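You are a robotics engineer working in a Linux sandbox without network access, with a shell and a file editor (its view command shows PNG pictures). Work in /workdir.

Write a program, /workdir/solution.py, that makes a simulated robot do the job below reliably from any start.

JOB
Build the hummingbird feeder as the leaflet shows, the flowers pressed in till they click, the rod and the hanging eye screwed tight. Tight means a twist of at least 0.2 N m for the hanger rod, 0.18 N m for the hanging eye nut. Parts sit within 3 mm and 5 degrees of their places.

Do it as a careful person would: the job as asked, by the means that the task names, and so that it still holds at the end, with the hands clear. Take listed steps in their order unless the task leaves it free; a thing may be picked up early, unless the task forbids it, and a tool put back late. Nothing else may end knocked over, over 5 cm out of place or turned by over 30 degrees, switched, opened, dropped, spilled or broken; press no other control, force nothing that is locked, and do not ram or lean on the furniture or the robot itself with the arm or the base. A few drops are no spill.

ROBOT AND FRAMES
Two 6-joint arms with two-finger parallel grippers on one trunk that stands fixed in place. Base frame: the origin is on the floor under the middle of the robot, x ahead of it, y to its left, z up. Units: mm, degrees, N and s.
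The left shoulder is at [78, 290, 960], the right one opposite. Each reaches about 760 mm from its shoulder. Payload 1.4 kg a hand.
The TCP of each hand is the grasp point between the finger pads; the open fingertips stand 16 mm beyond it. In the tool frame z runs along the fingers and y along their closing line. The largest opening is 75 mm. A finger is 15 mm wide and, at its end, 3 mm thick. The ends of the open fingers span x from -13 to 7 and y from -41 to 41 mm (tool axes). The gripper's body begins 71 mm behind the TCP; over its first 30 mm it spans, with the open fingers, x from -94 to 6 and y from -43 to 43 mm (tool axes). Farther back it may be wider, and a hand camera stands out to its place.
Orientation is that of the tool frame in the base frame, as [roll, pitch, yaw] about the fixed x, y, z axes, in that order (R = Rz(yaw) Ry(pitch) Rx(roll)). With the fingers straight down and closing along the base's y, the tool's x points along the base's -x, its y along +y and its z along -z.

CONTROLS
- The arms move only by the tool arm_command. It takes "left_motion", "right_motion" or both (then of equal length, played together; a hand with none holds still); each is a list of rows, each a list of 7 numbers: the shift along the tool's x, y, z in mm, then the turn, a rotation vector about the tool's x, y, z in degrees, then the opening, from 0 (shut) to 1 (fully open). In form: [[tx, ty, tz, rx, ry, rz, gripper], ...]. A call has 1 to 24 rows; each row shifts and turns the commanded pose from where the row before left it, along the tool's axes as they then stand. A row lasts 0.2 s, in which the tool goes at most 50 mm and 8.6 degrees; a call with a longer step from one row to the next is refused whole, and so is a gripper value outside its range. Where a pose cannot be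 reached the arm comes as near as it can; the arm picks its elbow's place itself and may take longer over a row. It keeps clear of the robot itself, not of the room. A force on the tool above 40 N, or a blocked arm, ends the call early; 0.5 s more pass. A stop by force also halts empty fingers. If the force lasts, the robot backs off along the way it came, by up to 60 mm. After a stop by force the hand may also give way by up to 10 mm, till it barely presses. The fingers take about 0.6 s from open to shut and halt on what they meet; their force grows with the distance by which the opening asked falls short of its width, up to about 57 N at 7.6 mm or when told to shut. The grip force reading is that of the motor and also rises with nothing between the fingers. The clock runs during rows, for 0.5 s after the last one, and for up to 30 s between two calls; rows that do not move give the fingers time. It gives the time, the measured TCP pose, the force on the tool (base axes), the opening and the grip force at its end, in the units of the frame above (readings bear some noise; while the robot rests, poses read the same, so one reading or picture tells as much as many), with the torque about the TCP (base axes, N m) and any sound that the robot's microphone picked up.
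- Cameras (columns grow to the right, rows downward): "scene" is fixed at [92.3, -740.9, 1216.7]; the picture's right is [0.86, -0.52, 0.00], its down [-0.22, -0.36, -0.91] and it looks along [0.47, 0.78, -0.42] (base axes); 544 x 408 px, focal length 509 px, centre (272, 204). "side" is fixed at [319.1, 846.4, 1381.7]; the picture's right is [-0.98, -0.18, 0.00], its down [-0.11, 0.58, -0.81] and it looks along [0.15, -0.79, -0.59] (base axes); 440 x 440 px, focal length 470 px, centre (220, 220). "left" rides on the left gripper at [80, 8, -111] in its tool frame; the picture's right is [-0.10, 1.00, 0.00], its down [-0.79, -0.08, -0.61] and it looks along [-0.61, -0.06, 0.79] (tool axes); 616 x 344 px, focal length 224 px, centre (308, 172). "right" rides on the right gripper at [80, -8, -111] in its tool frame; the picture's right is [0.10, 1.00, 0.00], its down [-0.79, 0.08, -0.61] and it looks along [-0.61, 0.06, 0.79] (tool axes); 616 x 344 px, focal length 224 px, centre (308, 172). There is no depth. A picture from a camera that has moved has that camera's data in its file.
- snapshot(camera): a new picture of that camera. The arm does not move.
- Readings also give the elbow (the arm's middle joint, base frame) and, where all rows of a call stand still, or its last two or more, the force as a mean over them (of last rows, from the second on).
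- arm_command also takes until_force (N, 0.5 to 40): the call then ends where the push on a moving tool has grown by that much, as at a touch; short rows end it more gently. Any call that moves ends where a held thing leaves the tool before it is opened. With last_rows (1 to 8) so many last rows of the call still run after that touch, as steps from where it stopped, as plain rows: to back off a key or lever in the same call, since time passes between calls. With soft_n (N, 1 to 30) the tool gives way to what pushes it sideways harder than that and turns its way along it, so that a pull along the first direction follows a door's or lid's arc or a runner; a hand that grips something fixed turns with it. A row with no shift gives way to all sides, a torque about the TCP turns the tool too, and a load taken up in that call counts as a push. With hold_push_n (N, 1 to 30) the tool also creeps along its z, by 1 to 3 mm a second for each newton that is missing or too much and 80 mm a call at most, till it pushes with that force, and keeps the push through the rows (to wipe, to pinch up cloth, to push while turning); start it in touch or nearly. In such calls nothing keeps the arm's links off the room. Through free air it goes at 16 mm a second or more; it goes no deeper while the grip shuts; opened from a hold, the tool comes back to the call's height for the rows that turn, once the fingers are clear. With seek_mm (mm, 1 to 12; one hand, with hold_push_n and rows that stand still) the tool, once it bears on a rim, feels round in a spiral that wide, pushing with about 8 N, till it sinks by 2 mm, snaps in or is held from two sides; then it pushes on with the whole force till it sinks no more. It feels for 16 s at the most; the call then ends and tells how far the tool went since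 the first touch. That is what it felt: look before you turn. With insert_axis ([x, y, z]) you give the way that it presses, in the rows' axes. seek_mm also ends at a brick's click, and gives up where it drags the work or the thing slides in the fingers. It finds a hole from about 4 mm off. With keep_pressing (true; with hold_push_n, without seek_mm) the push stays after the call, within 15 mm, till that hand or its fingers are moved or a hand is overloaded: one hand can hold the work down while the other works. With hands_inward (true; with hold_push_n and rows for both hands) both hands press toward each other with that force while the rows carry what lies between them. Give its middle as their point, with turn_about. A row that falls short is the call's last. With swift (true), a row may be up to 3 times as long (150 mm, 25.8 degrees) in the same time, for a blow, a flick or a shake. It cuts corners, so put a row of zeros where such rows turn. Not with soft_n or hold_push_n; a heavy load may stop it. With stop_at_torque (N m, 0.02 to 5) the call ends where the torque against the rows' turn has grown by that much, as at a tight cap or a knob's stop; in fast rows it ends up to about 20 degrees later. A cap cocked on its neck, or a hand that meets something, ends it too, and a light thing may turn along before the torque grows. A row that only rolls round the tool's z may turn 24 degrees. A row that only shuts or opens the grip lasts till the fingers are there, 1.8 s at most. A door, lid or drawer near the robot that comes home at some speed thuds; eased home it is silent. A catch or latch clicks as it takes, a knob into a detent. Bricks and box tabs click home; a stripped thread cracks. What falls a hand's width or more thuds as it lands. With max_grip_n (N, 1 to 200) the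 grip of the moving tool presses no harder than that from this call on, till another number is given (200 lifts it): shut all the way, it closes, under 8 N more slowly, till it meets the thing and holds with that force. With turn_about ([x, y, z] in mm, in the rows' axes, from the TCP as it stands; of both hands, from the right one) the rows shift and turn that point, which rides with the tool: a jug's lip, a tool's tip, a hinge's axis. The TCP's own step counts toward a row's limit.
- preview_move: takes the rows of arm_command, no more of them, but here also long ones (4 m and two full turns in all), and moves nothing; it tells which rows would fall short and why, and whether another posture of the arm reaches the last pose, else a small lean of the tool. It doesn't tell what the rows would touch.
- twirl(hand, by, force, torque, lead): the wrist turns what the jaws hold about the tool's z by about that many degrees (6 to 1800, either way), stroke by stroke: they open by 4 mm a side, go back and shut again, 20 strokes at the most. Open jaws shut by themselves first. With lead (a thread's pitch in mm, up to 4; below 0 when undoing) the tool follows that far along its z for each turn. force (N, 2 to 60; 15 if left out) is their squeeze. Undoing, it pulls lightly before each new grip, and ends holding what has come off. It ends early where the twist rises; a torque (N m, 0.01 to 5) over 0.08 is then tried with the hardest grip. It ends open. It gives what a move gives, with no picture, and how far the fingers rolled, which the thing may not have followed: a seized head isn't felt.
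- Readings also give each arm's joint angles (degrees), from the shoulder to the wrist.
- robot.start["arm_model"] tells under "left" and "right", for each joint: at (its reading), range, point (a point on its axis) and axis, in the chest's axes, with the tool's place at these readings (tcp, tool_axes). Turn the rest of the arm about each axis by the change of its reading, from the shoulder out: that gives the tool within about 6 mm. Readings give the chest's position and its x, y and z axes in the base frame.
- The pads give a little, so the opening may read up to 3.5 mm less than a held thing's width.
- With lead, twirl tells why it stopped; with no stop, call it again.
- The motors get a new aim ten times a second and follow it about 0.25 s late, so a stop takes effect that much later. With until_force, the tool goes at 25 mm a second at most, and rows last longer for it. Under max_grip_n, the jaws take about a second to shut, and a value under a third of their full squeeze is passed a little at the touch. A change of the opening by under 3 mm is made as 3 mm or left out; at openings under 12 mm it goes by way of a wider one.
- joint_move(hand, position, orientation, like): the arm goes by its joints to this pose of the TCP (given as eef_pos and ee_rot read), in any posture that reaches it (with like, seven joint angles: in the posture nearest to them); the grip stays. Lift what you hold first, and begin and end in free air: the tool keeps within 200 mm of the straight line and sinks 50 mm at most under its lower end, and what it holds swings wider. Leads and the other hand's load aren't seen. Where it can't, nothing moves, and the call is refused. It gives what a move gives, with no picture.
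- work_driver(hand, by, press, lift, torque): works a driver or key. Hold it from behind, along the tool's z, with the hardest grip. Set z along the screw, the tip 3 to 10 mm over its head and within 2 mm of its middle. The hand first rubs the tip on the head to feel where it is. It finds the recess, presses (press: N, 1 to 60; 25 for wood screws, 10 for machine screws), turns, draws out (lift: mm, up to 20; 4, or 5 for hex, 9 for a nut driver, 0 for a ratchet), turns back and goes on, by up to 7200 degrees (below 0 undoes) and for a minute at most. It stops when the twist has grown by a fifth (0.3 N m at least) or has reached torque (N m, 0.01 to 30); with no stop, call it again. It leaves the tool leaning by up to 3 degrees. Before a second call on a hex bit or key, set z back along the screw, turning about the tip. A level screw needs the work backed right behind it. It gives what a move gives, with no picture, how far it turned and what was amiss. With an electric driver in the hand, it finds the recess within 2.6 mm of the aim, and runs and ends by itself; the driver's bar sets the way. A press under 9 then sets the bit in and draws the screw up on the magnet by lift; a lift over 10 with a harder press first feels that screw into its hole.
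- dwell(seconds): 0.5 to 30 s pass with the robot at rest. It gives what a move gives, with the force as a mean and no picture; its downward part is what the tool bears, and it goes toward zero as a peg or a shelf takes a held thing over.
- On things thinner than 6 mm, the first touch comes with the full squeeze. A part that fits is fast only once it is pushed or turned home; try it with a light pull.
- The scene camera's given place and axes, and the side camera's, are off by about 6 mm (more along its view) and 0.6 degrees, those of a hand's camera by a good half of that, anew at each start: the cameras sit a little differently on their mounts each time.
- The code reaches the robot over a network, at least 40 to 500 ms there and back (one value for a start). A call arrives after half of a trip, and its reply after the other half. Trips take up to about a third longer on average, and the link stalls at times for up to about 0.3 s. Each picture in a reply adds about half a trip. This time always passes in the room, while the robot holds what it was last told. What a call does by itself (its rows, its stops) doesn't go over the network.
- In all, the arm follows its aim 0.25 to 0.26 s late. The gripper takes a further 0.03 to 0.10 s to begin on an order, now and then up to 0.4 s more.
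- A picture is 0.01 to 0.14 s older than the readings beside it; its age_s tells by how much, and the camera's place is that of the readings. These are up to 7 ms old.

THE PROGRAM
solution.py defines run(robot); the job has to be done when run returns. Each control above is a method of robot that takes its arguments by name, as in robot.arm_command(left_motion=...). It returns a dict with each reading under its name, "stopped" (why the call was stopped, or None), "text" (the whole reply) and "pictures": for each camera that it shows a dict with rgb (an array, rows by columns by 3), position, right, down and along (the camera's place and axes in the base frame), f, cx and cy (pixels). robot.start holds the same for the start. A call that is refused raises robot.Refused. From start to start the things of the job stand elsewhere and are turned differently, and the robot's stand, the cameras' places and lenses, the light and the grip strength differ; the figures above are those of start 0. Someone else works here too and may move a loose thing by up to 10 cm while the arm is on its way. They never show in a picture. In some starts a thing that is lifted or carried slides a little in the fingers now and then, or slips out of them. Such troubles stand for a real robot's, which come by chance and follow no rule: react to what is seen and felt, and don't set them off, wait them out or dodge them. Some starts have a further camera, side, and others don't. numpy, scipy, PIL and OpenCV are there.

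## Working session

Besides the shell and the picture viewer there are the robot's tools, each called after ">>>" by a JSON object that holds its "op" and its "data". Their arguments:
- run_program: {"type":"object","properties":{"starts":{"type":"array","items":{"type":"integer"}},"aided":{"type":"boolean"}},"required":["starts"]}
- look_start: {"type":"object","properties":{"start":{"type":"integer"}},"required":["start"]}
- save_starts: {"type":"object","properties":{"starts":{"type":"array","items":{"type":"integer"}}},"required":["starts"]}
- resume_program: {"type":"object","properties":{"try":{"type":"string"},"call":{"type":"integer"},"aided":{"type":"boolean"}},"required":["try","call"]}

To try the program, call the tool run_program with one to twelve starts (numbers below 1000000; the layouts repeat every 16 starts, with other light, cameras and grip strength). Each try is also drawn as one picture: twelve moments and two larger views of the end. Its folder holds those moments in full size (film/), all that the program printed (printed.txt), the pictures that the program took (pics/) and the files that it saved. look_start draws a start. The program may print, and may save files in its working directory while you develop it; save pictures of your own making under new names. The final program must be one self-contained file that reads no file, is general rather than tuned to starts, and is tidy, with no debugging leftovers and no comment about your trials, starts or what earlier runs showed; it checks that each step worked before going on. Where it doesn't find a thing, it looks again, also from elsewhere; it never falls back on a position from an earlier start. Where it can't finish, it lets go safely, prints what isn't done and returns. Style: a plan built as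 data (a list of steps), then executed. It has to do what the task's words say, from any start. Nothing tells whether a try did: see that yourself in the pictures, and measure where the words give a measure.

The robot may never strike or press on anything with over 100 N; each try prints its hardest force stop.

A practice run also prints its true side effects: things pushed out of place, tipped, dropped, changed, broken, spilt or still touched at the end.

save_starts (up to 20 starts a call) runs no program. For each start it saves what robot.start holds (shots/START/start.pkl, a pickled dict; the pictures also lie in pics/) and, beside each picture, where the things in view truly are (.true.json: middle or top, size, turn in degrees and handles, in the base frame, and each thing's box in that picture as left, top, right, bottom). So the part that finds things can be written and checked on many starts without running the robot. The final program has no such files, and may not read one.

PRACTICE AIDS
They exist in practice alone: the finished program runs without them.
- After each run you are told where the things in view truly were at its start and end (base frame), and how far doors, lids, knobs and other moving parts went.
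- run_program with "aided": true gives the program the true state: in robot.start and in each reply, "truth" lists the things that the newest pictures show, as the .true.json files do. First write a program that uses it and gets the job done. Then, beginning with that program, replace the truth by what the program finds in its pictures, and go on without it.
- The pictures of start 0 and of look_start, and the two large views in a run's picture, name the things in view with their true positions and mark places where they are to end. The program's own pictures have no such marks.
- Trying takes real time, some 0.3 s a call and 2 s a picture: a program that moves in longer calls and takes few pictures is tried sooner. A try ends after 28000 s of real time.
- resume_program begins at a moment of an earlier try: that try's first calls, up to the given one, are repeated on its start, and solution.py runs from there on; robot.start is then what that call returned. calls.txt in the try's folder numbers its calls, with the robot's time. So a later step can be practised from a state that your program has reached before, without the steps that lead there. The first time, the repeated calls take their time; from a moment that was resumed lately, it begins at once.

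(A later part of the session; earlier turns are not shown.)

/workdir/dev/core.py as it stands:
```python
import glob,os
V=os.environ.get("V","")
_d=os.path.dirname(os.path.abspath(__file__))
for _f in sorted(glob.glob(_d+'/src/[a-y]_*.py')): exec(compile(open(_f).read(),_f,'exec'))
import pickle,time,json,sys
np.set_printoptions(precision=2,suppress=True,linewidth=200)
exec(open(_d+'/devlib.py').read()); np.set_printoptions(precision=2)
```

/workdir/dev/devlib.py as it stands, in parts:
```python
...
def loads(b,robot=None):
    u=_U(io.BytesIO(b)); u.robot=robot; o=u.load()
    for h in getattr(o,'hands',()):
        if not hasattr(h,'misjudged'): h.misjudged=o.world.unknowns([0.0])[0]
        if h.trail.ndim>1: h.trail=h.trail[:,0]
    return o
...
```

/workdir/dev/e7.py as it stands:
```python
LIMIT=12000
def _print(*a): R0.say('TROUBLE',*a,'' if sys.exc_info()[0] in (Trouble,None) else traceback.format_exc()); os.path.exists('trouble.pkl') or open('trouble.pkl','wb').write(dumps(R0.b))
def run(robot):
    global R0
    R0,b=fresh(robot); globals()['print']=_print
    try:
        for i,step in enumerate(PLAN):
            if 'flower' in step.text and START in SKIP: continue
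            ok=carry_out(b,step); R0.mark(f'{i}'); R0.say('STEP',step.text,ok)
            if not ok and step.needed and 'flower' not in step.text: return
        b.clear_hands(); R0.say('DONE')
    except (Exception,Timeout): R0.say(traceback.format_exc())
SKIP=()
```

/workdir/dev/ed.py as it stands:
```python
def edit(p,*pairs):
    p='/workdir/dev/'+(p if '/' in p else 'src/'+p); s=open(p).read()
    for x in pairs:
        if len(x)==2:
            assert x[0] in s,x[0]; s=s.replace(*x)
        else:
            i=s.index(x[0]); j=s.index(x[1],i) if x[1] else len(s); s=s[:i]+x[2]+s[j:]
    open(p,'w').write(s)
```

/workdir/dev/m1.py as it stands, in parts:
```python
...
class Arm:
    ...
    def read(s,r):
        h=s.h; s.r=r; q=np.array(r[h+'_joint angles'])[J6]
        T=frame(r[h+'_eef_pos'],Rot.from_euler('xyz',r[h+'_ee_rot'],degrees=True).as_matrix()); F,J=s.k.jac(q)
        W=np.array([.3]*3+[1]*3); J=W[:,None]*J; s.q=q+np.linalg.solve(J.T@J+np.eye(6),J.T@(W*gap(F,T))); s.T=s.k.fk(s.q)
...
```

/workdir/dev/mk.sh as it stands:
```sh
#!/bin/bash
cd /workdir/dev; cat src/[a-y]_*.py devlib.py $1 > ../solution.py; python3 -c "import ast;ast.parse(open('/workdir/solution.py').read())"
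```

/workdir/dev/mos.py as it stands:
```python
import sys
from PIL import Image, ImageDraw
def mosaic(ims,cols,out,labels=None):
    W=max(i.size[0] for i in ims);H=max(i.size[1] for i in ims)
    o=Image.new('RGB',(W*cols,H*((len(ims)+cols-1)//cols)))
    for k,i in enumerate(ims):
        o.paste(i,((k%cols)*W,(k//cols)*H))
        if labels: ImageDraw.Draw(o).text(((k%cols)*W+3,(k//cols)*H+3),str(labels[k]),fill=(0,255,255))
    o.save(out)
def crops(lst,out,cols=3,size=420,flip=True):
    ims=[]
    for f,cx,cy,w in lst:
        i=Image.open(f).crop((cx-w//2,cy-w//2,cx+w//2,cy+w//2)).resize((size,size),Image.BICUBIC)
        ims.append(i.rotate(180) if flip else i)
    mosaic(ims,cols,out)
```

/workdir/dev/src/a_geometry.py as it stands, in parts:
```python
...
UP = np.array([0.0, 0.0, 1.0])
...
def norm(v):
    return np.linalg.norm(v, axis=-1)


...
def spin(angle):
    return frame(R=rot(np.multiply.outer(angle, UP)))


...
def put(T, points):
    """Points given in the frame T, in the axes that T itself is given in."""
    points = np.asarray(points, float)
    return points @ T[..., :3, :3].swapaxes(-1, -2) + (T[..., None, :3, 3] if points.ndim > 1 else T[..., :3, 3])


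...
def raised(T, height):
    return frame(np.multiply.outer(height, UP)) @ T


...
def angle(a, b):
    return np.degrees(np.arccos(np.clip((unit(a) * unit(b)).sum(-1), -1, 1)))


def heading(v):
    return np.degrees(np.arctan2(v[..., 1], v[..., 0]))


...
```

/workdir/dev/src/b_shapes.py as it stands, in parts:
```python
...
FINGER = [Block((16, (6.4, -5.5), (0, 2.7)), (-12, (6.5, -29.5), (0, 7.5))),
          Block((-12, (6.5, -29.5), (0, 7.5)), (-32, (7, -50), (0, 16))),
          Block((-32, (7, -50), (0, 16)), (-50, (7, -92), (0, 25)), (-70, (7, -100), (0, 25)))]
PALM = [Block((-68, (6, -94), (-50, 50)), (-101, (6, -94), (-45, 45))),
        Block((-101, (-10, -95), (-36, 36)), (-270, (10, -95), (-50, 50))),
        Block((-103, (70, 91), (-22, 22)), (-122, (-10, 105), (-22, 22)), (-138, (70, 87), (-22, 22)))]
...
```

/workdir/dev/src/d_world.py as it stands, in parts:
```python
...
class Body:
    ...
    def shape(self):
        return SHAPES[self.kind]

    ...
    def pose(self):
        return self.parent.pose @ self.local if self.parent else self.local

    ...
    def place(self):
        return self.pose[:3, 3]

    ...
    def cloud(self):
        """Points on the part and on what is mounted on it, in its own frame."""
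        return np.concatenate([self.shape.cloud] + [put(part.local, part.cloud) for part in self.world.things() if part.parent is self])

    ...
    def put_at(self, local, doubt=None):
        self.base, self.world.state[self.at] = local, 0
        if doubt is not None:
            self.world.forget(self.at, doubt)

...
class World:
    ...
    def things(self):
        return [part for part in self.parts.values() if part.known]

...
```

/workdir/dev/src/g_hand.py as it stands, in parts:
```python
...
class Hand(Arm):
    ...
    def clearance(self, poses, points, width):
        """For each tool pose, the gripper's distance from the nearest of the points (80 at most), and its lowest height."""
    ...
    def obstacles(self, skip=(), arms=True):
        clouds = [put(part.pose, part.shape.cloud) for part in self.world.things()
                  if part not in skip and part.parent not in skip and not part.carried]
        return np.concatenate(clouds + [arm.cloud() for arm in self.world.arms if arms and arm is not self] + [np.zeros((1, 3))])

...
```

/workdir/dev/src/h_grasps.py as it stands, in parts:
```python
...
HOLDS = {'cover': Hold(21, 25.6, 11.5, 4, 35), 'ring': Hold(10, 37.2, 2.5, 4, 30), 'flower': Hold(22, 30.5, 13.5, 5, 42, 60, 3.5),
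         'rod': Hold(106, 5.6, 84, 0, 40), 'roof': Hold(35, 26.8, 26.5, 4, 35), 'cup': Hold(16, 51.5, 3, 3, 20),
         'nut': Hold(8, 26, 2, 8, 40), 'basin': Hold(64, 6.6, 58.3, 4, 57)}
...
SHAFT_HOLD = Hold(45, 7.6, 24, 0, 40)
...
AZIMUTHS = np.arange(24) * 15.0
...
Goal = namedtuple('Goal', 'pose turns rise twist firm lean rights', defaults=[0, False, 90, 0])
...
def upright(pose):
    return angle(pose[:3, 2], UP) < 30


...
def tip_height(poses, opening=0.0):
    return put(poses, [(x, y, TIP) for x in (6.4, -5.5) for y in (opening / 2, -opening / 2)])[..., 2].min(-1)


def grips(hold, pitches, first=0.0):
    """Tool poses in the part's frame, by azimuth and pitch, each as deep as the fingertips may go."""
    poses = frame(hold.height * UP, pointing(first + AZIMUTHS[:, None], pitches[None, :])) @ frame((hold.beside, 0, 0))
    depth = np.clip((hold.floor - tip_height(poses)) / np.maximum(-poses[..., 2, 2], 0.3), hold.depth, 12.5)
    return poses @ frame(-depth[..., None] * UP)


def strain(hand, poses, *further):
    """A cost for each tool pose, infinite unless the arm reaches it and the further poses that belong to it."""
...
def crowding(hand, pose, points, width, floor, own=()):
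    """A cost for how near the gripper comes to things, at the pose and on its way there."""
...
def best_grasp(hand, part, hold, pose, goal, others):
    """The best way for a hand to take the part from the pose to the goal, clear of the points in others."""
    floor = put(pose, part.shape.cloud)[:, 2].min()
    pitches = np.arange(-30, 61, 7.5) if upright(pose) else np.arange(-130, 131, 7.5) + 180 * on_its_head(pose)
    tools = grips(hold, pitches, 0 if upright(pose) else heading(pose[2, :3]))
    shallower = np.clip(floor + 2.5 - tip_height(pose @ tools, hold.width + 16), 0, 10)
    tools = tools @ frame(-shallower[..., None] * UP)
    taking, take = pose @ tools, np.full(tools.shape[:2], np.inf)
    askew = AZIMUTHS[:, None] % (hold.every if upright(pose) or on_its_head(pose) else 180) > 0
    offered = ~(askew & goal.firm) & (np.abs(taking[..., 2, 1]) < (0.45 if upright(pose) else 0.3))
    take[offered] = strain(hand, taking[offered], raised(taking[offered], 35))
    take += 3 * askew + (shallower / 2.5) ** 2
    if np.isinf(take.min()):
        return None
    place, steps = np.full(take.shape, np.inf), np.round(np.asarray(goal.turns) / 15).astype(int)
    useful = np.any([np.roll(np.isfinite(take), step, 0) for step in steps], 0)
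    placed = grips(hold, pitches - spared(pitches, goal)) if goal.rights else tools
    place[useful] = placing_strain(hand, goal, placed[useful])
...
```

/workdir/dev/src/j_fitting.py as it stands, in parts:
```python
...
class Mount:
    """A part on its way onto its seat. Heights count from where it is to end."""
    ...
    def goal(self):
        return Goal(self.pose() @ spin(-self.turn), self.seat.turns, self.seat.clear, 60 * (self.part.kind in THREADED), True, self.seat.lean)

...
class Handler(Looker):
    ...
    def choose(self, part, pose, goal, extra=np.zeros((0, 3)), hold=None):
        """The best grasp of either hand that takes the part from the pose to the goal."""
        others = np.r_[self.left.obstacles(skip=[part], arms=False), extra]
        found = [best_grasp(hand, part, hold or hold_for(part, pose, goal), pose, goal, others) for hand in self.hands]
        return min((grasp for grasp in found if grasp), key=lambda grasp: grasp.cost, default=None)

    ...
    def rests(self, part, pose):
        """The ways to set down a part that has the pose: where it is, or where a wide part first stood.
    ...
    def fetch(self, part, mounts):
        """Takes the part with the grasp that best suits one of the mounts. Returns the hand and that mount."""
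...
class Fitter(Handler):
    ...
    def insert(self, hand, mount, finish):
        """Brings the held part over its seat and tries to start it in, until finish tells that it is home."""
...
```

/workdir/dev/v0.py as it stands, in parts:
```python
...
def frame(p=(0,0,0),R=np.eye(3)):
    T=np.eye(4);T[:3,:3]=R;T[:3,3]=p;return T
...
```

```bash
cd /workdir/dev; sed -n 186,236p ../runs/021_start210/log.txt | cut -c1-170; cat > /tmp/r.py <<'E'
import sys; sys.path.insert(0,'/workdir/dev')
from dv import *
b=loads(open('/workdir/runs/021_start210/trouble132.pkl','rb').read())
part=b.parts['rod']; print(part.pose.round(2), b.basin.place, b.homes.values(), b.site, [h.chain.points[0] for h in b.hands])
for p in b.world.things(): print(p.kind,p.place.round(),p.fitted)
n=0
for rest in b.rests(part,part.pose):
    g=b.choose(part,part.pose,rest); n+=1
    if g or upright(rest.pose): print(rest.pose[:3,3].round(),upright(rest.pose),g and g.cost)
print(n)
for hold in (SHAFT_HOLD,HOLDS['rod']):
  g=b.choose(part,part.pose,Goal(part.pose,[0.0],30,lean=np.inf),hold=hold); print(g and (g.cost,g.hand.side))
E
python3 /tmp/r.py
```

```text
[109 192]     confirm rod 0.91 [519.9, -211.0, 745.8] 0.03
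[109 192]       . study right ring 0.7
[109 192]       . study right cover 0.47
[109 192]       . study right cup 0.76
[109 192]     fetch rod [520.2, -210.6, 745.3] ('left', np.float64(97.3), 60)
[109 192]     relay rod left 7.02 0.37 [455.3, 516.9, 746.8] True
[109 192]       . move right [250.0, -380.0, 990.0] 0.0 spare 35.27 0
[110 198]     move left [489.0, -179.5, 875.0] 60.02 spare -0.89 0
[112 201]       . study left rod 0.98
[114 204]       . study left rod 0.91
[122 217]       . study left rod 0.96
[122 217]     took rod 5.0 [1.1, 0.0, 1.3, -0.3, -0.3, -0.1]
[122 217]       . move left [454.6, 516.7, 881.2] 59.71 spare 2.0 0
[124 222] DROPPED rod row 5 tcp [636.9, 134.7, 922.1] [([613.0, 33.0, 756.0], 91)] basin [[477.0, 196.0, 778.0]]
[124 222] TROUBLE Could not start the hanger rod on its thread: the rod slipped out. 
[126 226]       . move left [250.0, 420.0, 990.0] 0.0 spare 0.94 0
[127 229]       . move right [250.0, -380.0, 990.0] 0.0 spare 55.0 0
[128 231]       . move left [469.2, 204.1, 948.4] 10.0 spare 55.0 0
[130 234]       . study left ring 0.93
[130 234]       . study left cover 0.92
[130 234]       . move left [585.5, 191.6, 886.7] 35.0 spare 37.54 0
[132 237]     confirm rod 0.0 [638.3, 131.9, 744.6] 0.04
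[132 237]       . study left cup 0.66
[132 237]     fetch rod [601.5, -37.5, 756.6] None
[132 237] TROUBLE Could not start the hanger rod on its thread: no hand gets the rod to its seat. 
[134 247]       . move left [250.0, 420.0, 990.0] 0.0 spare 55.0 0
[135 250]       . move right [250.0, -380.0, 990.0] 0.0 spare 55.0 0
[136 252]       . move left [468.7, 184.9, 948.3] 10.0 spare 55.0 0
[138 255]       . study left ring 0.88
[138 255]       . study left cover 0.93
[138 255]       . move right [577.9, -75.5, 870.5] 35.0 spare 55.0 0
[140 259]     confirm rod 0.91 [599.7, -34.1, 759.0] 91.24
[140 259]       . study right ring 0.59
[140 259]       . study right cover 0.58
[140 259]       . study right cup 0.8
[140 259]       . study right flower 0.76
[140 259]       . study right flower 0.93
[140 259]     fetch rod [600.4, -35.2, 758.8] None
[140 259] TROUBLE Could not start the hanger rod on its thread: no hand gets the rod to its seat. 
[142 265]       . move left [250.0, 420.0, 990.0] 0.0 spare 55.0 0
[143 268]       . move right [250.0, -380.0, 990.0] 0.0 spare 55.0 0
[144 272]       . move left [466.6, 199.3, 948.5] 10.0 spare 55.0 0
[146 275]       . study left ring 0.93
[146 275]       . study left cover 0.87
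[146 275]       . move right [556.3, -41.8, 872.8] 35.0 spare 55.0 0
[148 279]     confirm rod 1.0 [604.0, -33.6, 755.4] 90.96
[148 279]       . study right roof 1.0
[148 279]       . study right flower 0.79
[148 279]       . study right flower 0.89
[148 279]     fetch rod [604.1, -33.3, 755.5] None
[148 279] TROUBLE Could not start the hanger rod on its thread: no hand gets the rod to its seat. 
[[ -0.97   0.     0.26 601.47]
 [  0.26   0.02   0.97 -37.55]
 [  0.     1.    -0.02 756.59]
 [  0.     0.     0.     1.  ]] [482.67 194.32 745.03] dict_values([array([455.32, 479.82, 746.84]), array([561.76, -60.43, 745.67])]) None [array([ 60. , 300. , 919.2]), array([  60. , -300. ,  919.2])]
basin [483. 194. 745.] False
ring [483. 194. 784.] True
cover [483. 194. 774.] True
roof [627. 431. 745.] False
cup [410.   4. 745.] False
flower [361. 144. 736.] False
flower [359. 239. 736.] False
flower [652. 305. 745.] False
flower [605. 188. 745.] False
rod [601. -38. 757.] False
nut [ 405. -235.  755.] False
[619.  29. 742.] True None
[455. 480. 747.] True None
[452. 464. 747.] True None
[452. 447. 747.] True None
[492. 480. 747.] True None
[455. 517. 747.] True None
[455. 443. 747.] True None
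[562. -60. 746.] True None
[524. -33. 746.] True None
[520. -81. 746.] True None
[608. -60. 746.] True None
[562. -14. 746.] True None
[ 562. -107.  746.] True None
109
None
None
```

```bash
cd /workdir/dev; cat > /tmp/r.py <<'E'
import sys; sys.path.insert(0,'/workdir/dev')
from dv import *
b=loads(open('/workdir/runs/021_start210/trouble132.pkl','rb').read())
part=b.parts['rod']; pose=part.pose
others=b.left.obstacles(skip=[part],arms=False)
floor = put(pose, part.shape.cloud)[:, 2].min()
for hold in (SHAFT_HOLD,HOLDS['rod']):
  for hand in b.hands:
    pitches=np.arange(-130, 131, 7.5)
    tools = grips(hold, pitches, heading(pose[2, :3]))
    shallower = np.clip(floor + 2.5 - tip_height(pose @ tools, hold.width + 16), 0, 10)
    tools = tools @ frame(-shallower[..., None] * UP)
    taking=pose@tools
    s=strain(hand,taking,raised(taking,35))
    own = put(pose, part.shape.cloud[norm(part.shape.cloud[:, :2]) > hold.width / 2 + 3])
    for i,j in zip(*np.nonzero(np.isfinite(s))):
        c=[crowding(hand, taking[i, j], others, w, floor, own) for w in (hold.width+20,hold.width+11)]
        print(hold.height,hand.side,AZIMUTHS[i],pitches[j],'yz',taking[i,j,2,1].round(2),'lean',angle(taking[i,j,:3,2],-UP).round(),'strain',s[i,j].round(1),'sh',shallower[i,j].round(1),np.round(c,1))
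E
python3 /tmp/r.py | head -80; sed -n 1,144p src/b_shapes.py | grep -n -A8 "'rod'" | head -40
```

```text
45 left 90.0 35.0 yz -1.0 lean 91.0 strain 9.2 sh 0.5 [inf inf]
45 left 90.0 42.5 yz -1.0 lean 91.0 strain 8.4 sh 0.6 [inf inf]
45 left 105.0 35.0 yz -0.97 lean 82.0 strain 7.5 sh 3.4 [inf inf]
45 left 105.0 42.5 yz -0.97 lean 81.0 strain 7.0 sh 3.7 [inf inf]
45 left 105.0 50.0 yz -0.97 lean 79.0 strain 6.5 sh 4.0 [inf inf]
45 left 105.0 57.5 yz -0.97 lean 78.0 strain 6.0 sh 4.3 [inf inf]
45 left 105.0 65.0 yz -0.97 lean 77.0 strain 5.7 sh 4.5 [inf inf]
45 left 105.0 72.5 yz -0.97 lean 76.0 strain 5.5 sh 4.6 [inf inf]
45 left 105.0 80.0 yz -0.97 lean 75.0 strain 5.4 sh 4.6 [inf inf]
45 left 105.0 87.5 yz -0.97 lean 75.0 strain 5.4 sh 4.6 [inf inf]
45 left 105.0 95.0 yz -0.97 lean 75.0 strain 5.5 sh 4.5 [inf inf]
45 left 105.0 102.5 yz -0.97 lean 75.0 strain 5.7 sh 4.7 [inf inf]
45 left 105.0 110.0 yz -0.97 lean 76.0 strain 6.1 sh 4.9 [inf inf]
45 left 105.0 117.5 yz -0.97 lean 76.0 strain 6.5 sh 5.0 [inf inf]
45 left 105.0 125.0 yz -0.97 lean 77.0 strain 7.3 sh 4.9 [inf inf]
45 left 120.0 35.0 yz -0.87 lean 74.0 strain 6.5 sh 5.2 [inf inf]
45 left 120.0 42.5 yz -0.87 lean 71.0 strain 5.8 sh 5.9 [inf inf]
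45 left 120.0 50.0 yz -0.87 lean 68.0 strain 5.2 sh 6.4 [inf inf]
45 left 120.0 57.5 yz -0.87 lean 66.0 strain 4.6 sh 6.9 [inf inf]
45 left 120.0 65.0 yz -0.87 lean 64.0 strain 4.2 sh 7.2 [inf inf]
45 left 120.0 72.5 yz -0.87 lean 62.0 strain 3.9 sh 7.4 [inf inf]
45 left 120.0 80.0 yz -0.87 lean 61.0 strain 3.8 sh 7.4 [inf inf]
45 left 120.0 87.5 yz -0.87 lean 60.0 strain 3.7 sh 7.3 [inf inf]
45 left 120.0 95.0 yz -0.87 lean 60.0 strain 3.8 sh 7.4 [inf inf]
45 left 120.0 102.5 yz -0.87 lean 61.0 strain 4.1 sh 7.7 [inf inf]
45 left 120.0 110.0 yz -0.87 lean 62.0 strain 4.6 sh 8.0 [inf inf]
45 left 120.0 117.5 yz -0.87 lean 63.0 strain 5.7 sh 8.1 [inf inf]
45 left 120.0 125.0 yz -0.87 lean 65.0 strain 7.7 sh 8.0 [inf inf]
45 left 135.0 35.0 yz -0.71 lean 67.0 strain 7.2 sh 5.9 [inf inf]
45 left 135.0 42.5 yz -0.71 lean 62.0 strain 4.8 sh 6.8 [inf inf]
45 left 135.0 50.0 yz -0.71 lean 58.0 strain 4.1 sh 7.6 [inf inf]
45 left 135.0 57.5 yz -0.71 lean 54.0 strain 3.5 sh 8.2 [inf inf]
45 left 135.0 65.0 yz -0.71 lean 51.0 strain 3.0 sh 8.7 [inf inf]
45 left 135.0 72.5 yz -0.71 lean 48.0 strain 2.7 sh 8.9 [inf inf]
45 left 135.0 80.0 yz -0.71 lean 46.0 strain 2.5 sh 8.9 [inf inf]
45 left 135.0 87.5 yz -0.71 lean 45.0 strain 2.5 sh 8.8 [inf inf]
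45 left 135.0 95.0 yz -0.71 lean 45.0 strain 2.6 sh 8.9 [inf inf]
45 left 135.0 102.5 yz -0.71 lean 46.0 strain 2.9 sh 9.5 [inf inf]
45 left 135.0 110.0 yz -0.71 lean 48.0 strain 3.7 sh 9.8 [inf inf]
45 left 135.0 117.5 yz -0.71 lean 51.0 strain 5.2 sh 9.9 [inf inf]
45 left 150.0 50.0 yz -0.5 lean 49.0 strain 4.0 sh 7.5 [inf inf]
45 left 150.0 57.5 yz -0.5 lean 44.0 strain 2.7 sh 8.3 [inf inf]
45 left 150.0 65.0 yz -0.5 lean 39.0 strain 2.2 sh 8.8 [inf inf]
45 left 150.0 72.5 yz -0.5 lean 35.0 strain 1.8 sh 9.1 [inf inf]
45 left 150.0 80.0 yz -0.5 lean 32.0 strain 1.6 sh 9.1 [inf inf]
45 left 150.0 87.5 yz -0.5 lean 30.0 strain 1.5 sh 8.9 [inf inf]
45 left 150.0 95.0 yz -0.5 lean 30.0 strain 1.6 sh 9.1 [inf inf]
45 left 150.0 102.5 yz -0.5 lean 32.0 strain 2.0 sh 9.8 [inf inf]
45 left 150.0 110.0 yz -0.5 lean 35.0 strain 2.9 sh 10.0 [inf inf]
45 left 270.0 -122.5 yz 1.0 lean 89.0 strain 10.3 sh 1.0 [inf inf]
45 left 270.0 -115.0 yz 1.0 lean 90.0 strain 8.3 sh 1.0 [inf inf]
45 left 270.0 -107.5 yz 1.0 lean 90.0 strain 8.0 sh 1.0 [inf inf]
45 left 270.0 -100.0 yz 1.0 lean 90.0 strain 7.7 sh 0.9 [inf inf]
45 left 270.0 -92.5 yz 1.0 lean 90.0 strain 7.7 sh 0.9 [inf inf]
45 left 270.0 -85.0 yz 1.0 lean 90.0 strain 8.0 sh 0.9 [inf inf]
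45 left 270.0 -77.5 yz 1.0 lean 90.0 strain 8.6 sh 0.8 [inf inf]
45 left 270.0 -70.0 yz 1.0 lean 90.0 strain 9.1 sh 0.8 [inf inf]
45 left 270.0 -62.5 yz 1.0 lean 90.0 strain 9.4 sh 0.7 [inf inf]
45 left 270.0 -55.0 yz 1.0 lean 91.0 strain 9.5 sh 0.7 [inf inf]
45 left 270.0 -47.5 yz 1.0 lean 91.0 strain 9.3 sh 0.6 [inf inf]
45 left 270.0 -40.0 yz 1.0 lean 91.0 strain 9.1 sh 0.6 [inf inf]
45 left 270.0 -32.5 yz 1.0 lean 91.0 strain 8.9 sh 0.6 [inf inf]
45 left 270.0 -25.0 yz 1.0 lean 91.0 strain 9.1 sh 0.5 [inf inf]
45 left 270.0 -17.5 yz 1.0 lean 91.0 strain 9.7 sh 0.5 [inf inf]
45 left 270.0 -10.0 yz 1.0 lean 91.0 strain 12.1 sh 0.5 [inf inf]
45 left 285.0 -122.5 yz 0.97 lean 77.0 strain 6.7 sh 4.5 [inf inf]
45 left 285.0 -115.0 yz 0.97 lean 76.0 strain 6.2 sh 4.6 [inf inf]
45 left 285.0 -107.5 yz 0.97 lean 75.0 strain 5.9 sh 4.6 [inf inf]
45 left 285.0 -100.0 yz 0.97 lean 75.0 strain 5.6 sh 4.6 [inf inf]
45 left 285.0 -92.5 yz 0.97 lean 75.0 strain 5.4 sh 4.5 [inf inf]
45 left 285.0 -85.0 yz 0.97 lean 75.0 strain 5.3 sh 4.8 [inf inf]
45 left 285.0 -77.5 yz 0.97 lean 76.0 strain 5.3 sh 4.9 [inf inf]
45 left 285.0 -70.0 yz 0.97 lean 76.0 strain 5.4 sh 5.0 [inf inf]
45 left 285.0 -62.5 yz 0.97 lean 77.0 strain 5.6 sh 4.9 [inf inf]
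45 left 285.0 -55.0 yz 0.97 lean 78.0 strain 5.9 sh 4.8 [inf inf]
45 left 285.0 -47.5 yz 0.97 lean 80.0 strain 6.3 sh 4.7 [inf inf]
45 left 285.0 -40.0 yz 0.97 lean 81.0 strain 6.9 sh 4.4 [inf inf]
45 left 285.0 -32.5 yz 0.97 lean 83.0 strain 7.5 sh 4.1 [inf inf]
45 left 285.0 -25.0 yz 0.97 lean 85.0 strain 8.2 sh 3.7 [inf inf]
45 left 285.0 -17.5 yz 0.97 lean 87.0 strain 9.1 sh 3.3 [inf inf]
136:        'rod': Shape('brass', rod, [('brass', skin(rod))]),
137-        'roof': Shape('red', roof, [('red', skin(roof)), ('any', rim(3.2, (0, 0, 43.2), hole=True))]),
138-        'cup': Shape('green', cup, [('glossy', skin(cup)), ('any', rim(23.7, (0, 0, 23.7), hole=True)),
139-                                    ('any', rim(8, (0, 0, 27.7))), ('any', rim(3.3, (0, 0, 27.7), hole=True))]),
140-        'nut': Shape('brass', nut, [('brass', skin(nut))], [(1.4, eye_loop)], symmetry=180),
141-    }
142-
143-
144-SHAPES = make_shapes()Traceback (most recent call last):
  File "/tmp/r.py", line 18, in <module>
    print(hold.height,hand.side,AZIMUTHS[i],pitches[j],'yz',taking[i,j,2,1].round(2),'lean',angle(taking[i,j,:3,2],-UP).round(),'strain',s[i,j].round(1),'sh',shallower[i,j].round(1),np.round(c,1))
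    ~~~~~^^^^^^^^^^^^^^^^^^^^^^^^^^^^^^^^^^^^^^^^^^^^^^^^^^^^^^^^^^^^^^^^^^^^^^^^^^^^^^^^^^^^^^^^^^^^^^^^^^^^^^^^^^^^^^^^^^^^^^^^^^^^^^^^^^^^^^^^^^^^^^^^^^^^^^^^^^^^^^^^^^^^^^^^^^^^^^^^^^^^^^^^^^^
BrokenPipeError: [Errno 32] Broken pipe
```

```bash
cd /workdir/dev; python3 /tmp/r.py | awk '{v=$6; if (v<0) v=-v; if (v<0.55) print}' | head -70; grep -n "rod = " -A3 src/b_shapes.py
```

```text
45 left 150.0 50.0 yz -0.5 lean 49.0 strain 4.0 sh 7.5 [inf inf]
45 left 150.0 57.5 yz -0.5 lean 44.0 strain 2.7 sh 8.3 [inf inf]
45 left 150.0 65.0 yz -0.5 lean 39.0 strain 2.2 sh 8.8 [inf inf]
45 left 150.0 72.5 yz -0.5 lean 35.0 strain 1.8 sh 9.1 [inf inf]
45 left 150.0 80.0 yz -0.5 lean 32.0 strain 1.6 sh 9.1 [inf inf]
45 left 150.0 87.5 yz -0.5 lean 30.0 strain 1.5 sh 8.9 [inf inf]
45 left 150.0 95.0 yz -0.5 lean 30.0 strain 1.6 sh 9.1 [inf inf]
45 left 150.0 102.5 yz -0.5 lean 32.0 strain 2.0 sh 9.8 [inf inf]
45 left 150.0 110.0 yz -0.5 lean 35.0 strain 2.9 sh 10.0 [inf inf]
45 left 330.0 -92.5 yz 0.5 lean 30.0 strain 2.1 sh 8.8 [inf inf]
45 left 330.0 -85.0 yz 0.5 lean 31.0 strain 1.2 sh 9.3 [inf inf]
45 left 330.0 -77.5 yz 0.5 lean 33.0 strain 1.4 sh 9.9 [inf inf]
45 left 330.0 -70.0 yz 0.5 lean 36.0 strain 1.7 sh 10.0 [inf inf]
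45 left 330.0 -62.5 yz 0.5 lean 41.0 strain 2.1 sh 10.0 [inf inf]
45 left 330.0 -55.0 yz 0.5 lean 46.0 strain 2.7 sh 10.0 [inf inf]
45 left 330.0 -47.5 yz 0.5 lean 51.0 strain 3.4 sh 9.6 [inf inf]
45 left 330.0 -40.0 yz 0.5 lean 57.0 strain 4.2 sh 8.9 [inf inf]
45 left 330.0 -32.5 yz 0.5 lean 63.0 strain 5.2 sh 7.9 [inf inf]
45 left 330.0 -25.0 yz 0.5 lean 70.0 strain 6.4 sh 6.7 [inf inf]
45 right 150.0 110.0 yz -0.5 lean 35.0 strain 1.4 sh 10.0 [inf inf]
45 right 150.0 117.5 yz -0.5 lean 39.0 strain 1.5 sh 10.0 [inf inf]
45 right 150.0 125.0 yz -0.5 lean 44.0 strain 1.8 sh 10.0 [inf inf]
45 right 165.0 125.0 yz -0.26 lean 37.0 strain 1.8 sh 9.1 [inf inf]
106 left 150.0 57.5 yz -0.5 lean 44.0 strain 2.7 sh 8.9 [inf inf]
106 left 150.0 65.0 yz -0.5 lean 39.0 strain 2.2 sh 9.4 [inf inf]
106 left 150.0 72.5 yz -0.5 lean 35.0 strain 1.8 sh 9.7 [inf inf]
106 left 150.0 80.0 yz -0.5 lean 32.0 strain 1.6 sh 9.7 [inf inf]
106 left 150.0 87.5 yz -0.5 lean 30.0 strain 1.5 sh 9.5 [inf inf]
106 left 150.0 95.0 yz -0.5 lean 30.0 strain 1.5 sh 9.7 [inf inf]
106 left 150.0 102.5 yz -0.5 lean 32.0 strain 1.7 sh 10.0 [inf inf]
106 left 150.0 110.0 yz -0.5 lean 35.0 strain 2.1 sh 10.0 [inf inf]
106 left 150.0 117.5 yz -0.5 lean 39.0 strain 2.8 sh 10.0 [inf inf]
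106 left 150.0 125.0 yz -0.5 lean 44.0 strain 4.2 sh 10.0 [inf inf]
106 left 330.0 -100.0 yz 0.5 lean 31.0 strain 1.4 sh 9.6 [inf inf]
106 left 330.0 -92.5 yz 0.5 lean 30.0 strain 1.3 sh 9.4 [inf inf]
106 left 330.0 -85.0 yz 0.5 lean 31.0 strain 1.3 sh 9.9 [inf inf]
106 left 330.0 -77.5 yz 0.5 lean 33.0 strain 1.5 sh 10.0 [inf inf]
106 left 330.0 -70.0 yz 0.5 lean 36.0 strain 1.8 sh 10.0 [inf inf]
106 left 330.0 -62.5 yz 0.5 lean 41.0 strain 2.2 sh 10.0 [inf inf]
106 left 330.0 -55.0 yz 0.5 lean 46.0 strain 2.9 sh 10.0 [inf inf]
106 left 330.0 -47.5 yz 0.5 lean 51.0 strain 3.6 sh 10.0 [inf inf]
106 left 330.0 -40.0 yz 0.5 lean 57.0 strain 4.5 sh 9.4 [inf inf]
106 left 330.0 -32.5 yz 0.5 lean 63.0 strain 5.6 sh 8.5 [inf inf]
106 right 150.0 125.0 yz -0.5 lean 44.0 strain 2.6 sh 10.0 [inf inf]
121:    rod = [(0, 0.5), (14.2, 0.5), (14.2, 12), (8, 12), (3.8, 20), (3.8, 72.5), (11.7, 76.8), (11.7, 79.6), (2.8, 79.6),
122-           (2.7, 138), (0, 138.5)]
123-    roof = [(0, 0), (74.2, 0), (74.2, 2), (13.4, 24.7), (13.4, 43.2), (0, 43.2)]
124-    cup = [(0, 0), (23.7, 0), (26.7, 23.7), (8, 23.7), (8, 27.7), (0, 27.7)]
```

```bash
cd /workdir/dev; cat src/e_arm.py | sed -n 1,137p; cat >> /tmp/r.py <<'E'
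        if abs(taking[i,j,2,1])<0.55:
            P=taking[i,j]; w=hold.width+11
            near, low = hand.clearance(P @ frame(np.outer((0, -15, -35), UP)), others, w)
            print('   ## near',near.round(1),'low',(low[0]-floor).round(1),'palm',round(min(put(P, block.corners)[:, 2].min() for block in PALM + FINGER[2:]) - hand.world.board,1),'own',hand.clearance(P[None], own, w)[0][0].round(1))
E
python3 /tmp/r.py | grep -B1 '##' | grep -v '^--' | paste - - | cut -c1-190 | head -50
```

```text
# ---------------------------------------------------------------- arms

JOINTS = [0, 1, 3, 4, 5, 6]
ELBOW_RANGE = (28.5, 157.0)


def read_pose(reading, side):
    return frame(reading[side + '_eef_pos'], Rotation.from_euler('xyz', reading[side + '_ee_rot'], degrees=True).as_matrix())


class Chain:
    """An arm as its motors know it. Takes one set of joint angles or many."""

    def __init__(self, start, side):
        model, chest = start['arm_model'][side], np.array(start['chest position'], float)
        self.zero, self.limits = np.array(model['at'])[JOINTS], np.array(model['range'], float)[JOINTS].T
        self.limits[:, 2] = ELBOW_RANGE
        self.points, self.axes = np.array(model['point'])[JOINTS] + chest, unit(np.array(model['axis'])[JOINTS])
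        self.tool = frame(model['tcp'] + chest, nearest_rotation(model['tool_axes']))
        self.twists = np.zeros((6, 4, 4))
        self.twists[:, :3, :3] = np.cross(np.eye(3), self.axes[:, None])
        self.twists[:, :3, 3] = np.cross(self.points, self.axes)

    def links(self, q):
        """The tool's pose, and a point and the axis of each joint."""
        a = np.radians(q - self.zero)[..., None, None]
        E = np.eye(4) + np.sin(a) * self.twists + (1 - np.cos(a)) * (self.twists @ self.twists)
        for i in range(1, 6):
            E[..., i, :, :] = E[..., i - 1, :, :] @ E[..., i, :, :]
        R = E[..., :3, :3]
        return E[..., 5, :, :] @ self.tool, (R @ self.points[..., None])[..., 0] + E[..., :3, 3], (R @ self.axes[..., None])[..., 0]

    def jacobian(self, q):
        T, points, axes = self.links(q)
        return T, np.concatenate([np.radians(np.cross(axes, T[..., None, :3, 3] - points)), axes], -1).swapaxes(-1, -2)

    def loads(self, q):
        """How hard the gripper's weight pulls on each joint."""
        T, points, axes = self.links(q)
        return (np.cross(put(T, (-40, 0, -80))[..., None, :] - points, -UP) * axes).sum(-1) / 160

    def solve(self, T, q):
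        """Joint angles near q for the pose, and by how much they miss it."""
        q = np.broadcast_to(np.maximum(q, self.limits[0] - 12), T.shape[:-2] + (6,))
        for _ in range(14):
            F, J = self.jacobian(q)
            miss = gap(F, T)
            if np.abs(miss).max() < 2e-3:
                break
            Jt = J.swapaxes(-1, -2)
            step = np.linalg.solve(Jt @ J + 1e-3 * np.eye(6), Jt @ miss[..., None])[..., 0]
            q = q + step * np.minimum(1, 35 / (np.abs(step).max(-1, keepdims=True) + 1e-9))
            q = np.clip(q, self.limits[0] - 12, self.limits[1] + 12)
        return q, np.abs(miss).max(-1)


class Arm:
    """An arm as it truly stands: its joints are offset, have play and bend under the gripper's weight.

    Its camera always has the same view of a held part, so it misjudges that part's distance by the same amount each time.
    """
    PLAY = np.array([0.12, 0.06, 0.06, 0.08, 0.1, 0.15])
    fitted = False

    def __init__(self, world, start, side):
        self.world, self.side, self.chain = world, side, Chain(start, side)
        self.offset = world.unknowns([1.0, 1.0, 1.0, 1.8, 1.8, 4.0])
        self.play = world.unknowns(self.PLAY)
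        self.bend = world.unknowns([0, 0.12, 0.12, 0.3, 0.4, 0], np.array([0, 0.05, 0.08, 0.7, 0.5, 0]))
        self.shoulder = Body(world, None, frame(self.chain.points[0]), [2, 2, 2, 0.6, 0.6, 0])
        picture = start['pictures'][side]
        eye = frame(picture['position'], nearest_rotation([picture['right'], picture['down'], picture['along']]))
        self.camera = Body(world, self, inv(read_pose(start, side)) @ eye, [3, 3, 3, 0.35, 0.35, 0.35])
        self.q, self.held, self.misjudged = self.chain.zero, None, world.unknowns([0.0])[0]
        self.read(start)
        world.arms.append(self)

    def read(self, reading):
        """Takes in a reading; the tool's pose in it is finer than its joint angles."""
        q = np.array(reading[self.side + '_joint angles'])[JOINTS]
        T, J = self.chain.jacobian(q)
        weight = np.array([0.3, 0.3, 0.3, 1, 1, 1])
        J = weight[:, None] * J
        q = q + np.linalg.solve(J.T @ J + np.eye(6), J.T @ (weight * gap(T, read_pose(reading, self.side))))
        travel, world = np.abs(q - self.q), self.world
        kept = np.ones(len(world.state))
        kept[self.play] = np.exp(-np.maximum(travel - 0.04, 0) / 1.0)
        world.state, world.spread = world.state * kept, world.spread * np.outer(kept, kept)
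        world.spread[self.play, self.play] += self.PLAY ** 2 * (1 - kept[self.play] ** 2)
        world.spread[self.offset, self.offset] += 4e-5 * travel
        self.q, self.load, self.width, self.memo = q, self.chain.loads(q), reading[self.side + '_grip_width'], None

    def leeway(self):
        return np.zeros(len(self.world.state))

    def errors(self, load):
        state = self.world.state
        return state[self.offset] + state[self.play] + state[self.bend] * load

    @property
    def mount(self):
        return self.shoulder.local @ inv(self.shoulder.base)

    def pose_at(self, q):
        return self.mount @ self.chain.links(q + self.errors(self.chain.loads(q)))[0]

    def kinematics(self):
        key = self.world.state[self.offset[0]:self.shoulder.at[-1] + 1].tobytes()
        if self.memo is None or self.memo[0] != key:
            T, J = self.chain.jacobian(self.q + self.errors(self.load))
            self.memo = key, self.mount @ T, J
        return self.memo[1:]

    @property
    def pose(self):
        return self.kinematics()[0]

    def jacobian(self):
        T, by_joint = self.kinematics()
        J = lever(T[:3, 3] - self.shoulder.place) @ self.shoulder.jacobian()
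        J[:, self.offset] = J[:, self.play] = by_joint
        J[:, self.bend] = by_joint * self.load
        return J

    def solve(self, T, near=None):
        """Joint readings that put the tool truly at T, and how far they stay from the joints' ends."""
        q, miss = self.chain.solve(inv(self.mount) @ T, self.q if near is None else near)
        q = q - self.errors(self.chain.loads(q - self.errors(0)))
        room = np.minimum(q - self.chain.limits[0], self.chain.limits[1] - q).min(-1)
        return q, np.where(miss < 0.1, room, -99.0)

    def blocks(self, pose=None, width=None):
        pose, width = self.pose if pose is None else pose, self.width if width is None else width
        jaws = [pose @ frame((0, side * width / 2, 0), np.diag([1.0, side, 1.0])) for side in (1, -1)]
        return [(jaw, block) for jaw in jaws for block in FINGER] + [(pose, block) for block in PALM]
45 left 150.0 50.0 yz -0.5 lean 49.0 strain 4.0 sh 7.5 [inf inf]	   ## near [2.2 3.1 2.2] low -17.7 palm -17.8 own -2.3
45 left 150.0 57.5 yz -0.5 lean 44.0 strain 2.7 sh 8.3 [inf inf]	   ## near [18.1 16.4  9.5] low -5.0 palm -3.8 own -0.9
45 left 150.0 65.0 yz -0.5 lean 39.0 strain 2.2 sh 8.8 [inf inf]	   ## near [17.6 14.7 11.7] low 0.4 palm 9.3 own 0.0
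45 left 150.0 72.5 yz -0.5 lean 35.0 strain 1.8 sh 9.1 [inf inf]	   ## near [15.8 13.5 10.5] low 0.8 palm 21.6 own 2.2
45 left 150.0 80.0 yz -0.5 lean 32.0 strain 1.6 sh 9.1 [inf inf]	   ## near [15.2 15.2 14.2] low 1.0 palm 29.5 own 4.8
45 left 150.0 87.5 yz -0.5 lean 30.0 strain 1.5 sh 8.9 [inf inf]	   ## near [18.3 16.  23.5] low 1.2 palm 35.3 own 7.8
45 left 150.0 95.0 yz -0.5 lean 30.0 strain 1.6 sh 9.1 [inf inf]	   ## near [19.7 19.2 30.7] low 1.2 palm 37.7 own 11.6
45 left 150.0 102.5 yz -0.5 lean 32.0 strain 2.0 sh 9.8 [inf inf]	   ## near [21.6 27.8 37.9] low 0.9 palm 36.7 own 15.5
45 left 150.0 110.0 yz -0.5 lean 35.0 strain 2.9 sh 10.0 [inf inf]	   ## near [27.5 33.9 45.2] low 0.4 palm 34.7 own 17.7
45 left 330.0 -92.5 yz 0.5 lean 30.0 strain 2.1 sh 8.8 [inf inf]	   ## near [44.  49.1 61.4] low 1.2 palm 45.0 own 7.0
45 left 330.0 -85.0 yz 0.5 lean 31.0 strain 1.2 sh 9.3 [inf inf]	   ## near [39.1 42.  54.3] low 1.1 palm 45.5 own 11.2
45 left 330.0 -77.5 yz 0.5 lean 33.0 strain 1.4 sh 9.9 [inf inf]	   ## near [36.9 37.5 44.5] low 0.8 palm 44.2 own 15.4
45 left 330.0 -70.0 yz 0.5 lean 36.0 strain 1.7 sh 10.0 [inf inf]	   ## near [36.9 36.9 36.9] low 0.2 palm 41.9 own 17.6
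45 left 330.0 -62.5 yz 0.5 lean 41.0 strain 2.1 sh 10.0 [inf inf]	   ## near [24.5 32.1 32.6] low -0.3 palm 39.1 own 14.8
45 left 330.0 -55.0 yz 0.5 lean 46.0 strain 2.7 sh 10.0 [inf inf]	   ## near [10.5 16.6 23.8] low -0.7 palm 31.4 own 11.2
45 left 330.0 -47.5 yz 0.5 lean 51.0 strain 3.4 sh 9.6 [inf inf]	   ## near [ 5.5  4.7 10.8] low -1.2 palm 14.9 own 7.6
45 left 330.0 -40.0 yz 0.5 lean 57.0 strain 4.2 sh 8.9 [inf inf]	   ## near [5.5 4.7 4.7] low -1.6 palm -2.0 own 4.4
45 left 330.0 -32.5 yz 0.5 lean 63.0 strain 5.2 sh 7.9 [inf inf]	   ## near [11.2  4.7  4.7] low -17.7 palm -20.6 own 2.2
45 left 330.0 -25.0 yz 0.5 lean 70.0 strain 6.4 sh 6.7 [inf inf]	   ## near [17.7  9.2  4.7] low -36.8 palm -39.7 own -0.2
45 right 150.0 110.0 yz -0.5 lean 35.0 strain 1.4 sh 10.0 [inf inf]	   ## near [27.5 33.9 45.2] low 0.4 palm 34.7 own 17.7
45 right 150.0 117.5 yz -0.5 lean 39.0 strain 1.5 sh 10.0 [inf inf]	   ## near [33.3 43.2 53.6] low -0.1 palm 32.0 own 14.2
45 right 150.0 125.0 yz -0.5 lean 44.0 strain 1.8 sh 10.0 [inf inf]	   ## near [43.3 49.1 60.7] low -0.6 palm 28.8 own 10.7
45 right 165.0 125.0 yz -0.26 lean 37.0 strain 1.8 sh 9.1 [inf inf]	   ## near [61.6 73.4 80. ] low 0.6 palm 34.9 own 10.5
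106 left 150.0 57.5 yz -0.5 lean 44.0 strain 2.7 sh 8.9 [inf inf]	   ## near [-14.6  -8.2  -2.5] low -5.2 palm -4.4 own 11.9
106 left 150.0 65.0 yz -0.5 lean 39.0 strain 2.2 sh 9.4 [inf inf]	   ## near [-7.1 -4.3  7.7] low 0.3 palm 8.7 own 12.7
106 left 150.0 72.5 yz -0.5 lean 35.0 strain 1.8 sh 9.7 [inf inf]	   ## near [-3.1  5.5  9.1] low 0.7 palm 20.9 own 13.8
106 left 150.0 80.0 yz -0.5 lean 32.0 strain 1.6 sh 9.7 [inf inf]	   ## near [ 5.   8.4 13.2] low 0.9 palm 28.9 own 16.1
106 left 150.0 87.5 yz -0.5 lean 30.0 strain 1.5 sh 9.5 [inf inf]	   ## near [ 9.2 11.  24.7] low 1.1 palm 34.7 own 18.0
106 left 150.0 95.0 yz -0.5 lean 30.0 strain 1.5 sh 9.7 [inf inf]	   ## near [ 8.1 16.8 29. ] low 1.1 palm 37.1 own 17.3
106 left 150.0 102.5 yz -0.5 lean 32.0 strain 1.7 sh 10.0 [inf inf]	   ## near [12.8 21.3 31.1] low 0.5 palm 35.8 own 15.3
106 left 150.0 110.0 yz -0.5 lean 35.0 strain 2.1 sh 10.0 [inf inf]	   ## near [18.1 25.1 33. ] low -0.1 palm 33.7 own 12.8
106 left 150.0 117.5 yz -0.5 lean 39.0 strain 2.8 sh 10.0 [inf inf]	   ## near [21.2 29.2 38.1] low -0.7 palm 30.9 own 10.0
106 left 150.0 125.0 yz -0.5 lean 44.0 strain 4.2 sh 10.0 [inf inf]	   ## near [24.7 33.6 43.3] low -1.1 palm 27.7 own 6.9
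106 left 330.0 -100.0 yz 0.5 lean 31.0 strain 1.4 sh 9.6 [inf inf]	   ## near [33.9 31.6 31.5] low 1.0 palm 38.8 own 2.4
106 left 330.0 -92.5 yz 0.5 lean 30.0 strain 1.3 sh 9.4 [inf inf]	   ## near [29.5 27.2 27.1] low 1.1 palm 44.4 own 5.0
106 left 330.0 -85.0 yz 0.5 lean 31.0 strain 1.3 sh 9.9 [inf inf]	   ## near [25.4 23.2 24.7] low 1.0 palm 44.9 own 7.7
106 left 330.0 -77.5 yz 0.5 lean 33.0 strain 1.5 sh 10.0 [inf inf]	   ## near [21.9 19.8 23.1] low 0.3 palm 43.2 own 10.9
106 left 330.0 -70.0 yz 0.5 lean 36.0 strain 1.8 sh 10.0 [inf inf]	   ## near [17.1 16.9 20. ] low -0.3 palm 40.9 own 13.7
106 left 330.0 -62.5 yz 0.5 lean 41.0 strain 2.2 sh 10.0 [inf inf]	   ## near [15.  12.8 15.3] low -0.9 palm 38.0 own 16.1
106 left 330.0 -55.0 yz 0.5 lean 46.0 strain 2.9 sh 10.0 [inf inf]	   ## near [12.3 11.6 10.1] low -1.3 palm 30.3 own 18.2
106 left 330.0 -47.5 yz 0.5 lean 51.0 strain 3.6 sh 10.0 [inf inf]	   ## near [ 7.2 11.7  8.7] low -1.5 palm 14.1 own 19.1
106 left 330.0 -40.0 yz 0.5 lean 57.0 strain 4.5 sh 9.4 [inf inf]	   ## near [ 6.7 11.7  8.7] low -1.9 palm -2.8 own 17.8
106 left 330.0 -32.5 yz 0.5 lean 63.0 strain 5.6 sh 8.5 [inf inf]	   ## near [5.2 8.7 8.5] low -18.6 palm -21.4 own 16.4
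106 right 150.0 125.0 yz -0.5 lean 44.0 strain 2.6 sh 10.0 [inf inf]	   ## near [24.7 33.6 43.3] low -1.1 palm 27.7 own 6.9
```

```bash
cd /workdir/dev; ls ../runs/01[89]_start*/ck_9.pkl | wc -l; time python3 mc.py rod 48 2>&1 | tail -20
```

```text
24
rod 48 failed 1 awkward 0 takes [ 0  0 29 16  2] cpu 4.1
    FAIL 42(L8) t92 (530,-244) h-176 r474 r9 ! ! 27s
real	1m43.637s
user	3m21.904s
sys	0m1.941s
```

```bash
cd /workdir/dev; python3 - <<'E'
from ed import edit
edit('h_grasps.py',("tip_height(pose @ tools, hold.width + 16), 0, 10)","tip_height(pose @ tools, hold.width + 22), 0, 11)"),
("(np.abs(taking[..., 2, 1]) < (0.45 if upright(pose) else 0.3))","(np.abs(taking[..., 2, 1]) < 0.55)"))
E
./mk.sh e7.py; cat > /tmp/r2.py <<'E'
import sys; sys.path.insert(0,'/workdir/dev')
from dv import *
b=loads(open('/workdir/runs/021_start210/trouble132.pkl','rb').read())
part=b.parts['rod']; K=type(b); log=[]
K.locate=lambda s,p:None
def take(s,p,g): s.g=g; print('take',g.hand.side,round(g.cost,1),g.hold.height,(p.pose@g.tool)[2,1].round(2),(p.pose@g.tool)[:3,3].round())
def set_down(s,h,goal): part.put_at(goal.pose@spin(s.g.turn)); print('down',part.place.round(),upright(part.pose))
K.take,K.set_down=take,set_down
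b.fetch(part,[Mount(part)])
E
python3 /tmp/r2.py;  time python3 mc.py rod 48 2>&1 | tail -20
```

```text
take left 34.8 106 -0.5 [624.  67. 764.]
down [492. 480. 747.] True
take left 0.4 106 0.0 [491. 479. 852.]
rod 48 failed 0 awkward 0 takes [ 0  0 30 16  2] cpu 4.5
real	1m59.446s
user	3m40.435s
sys	0m2.150s
```

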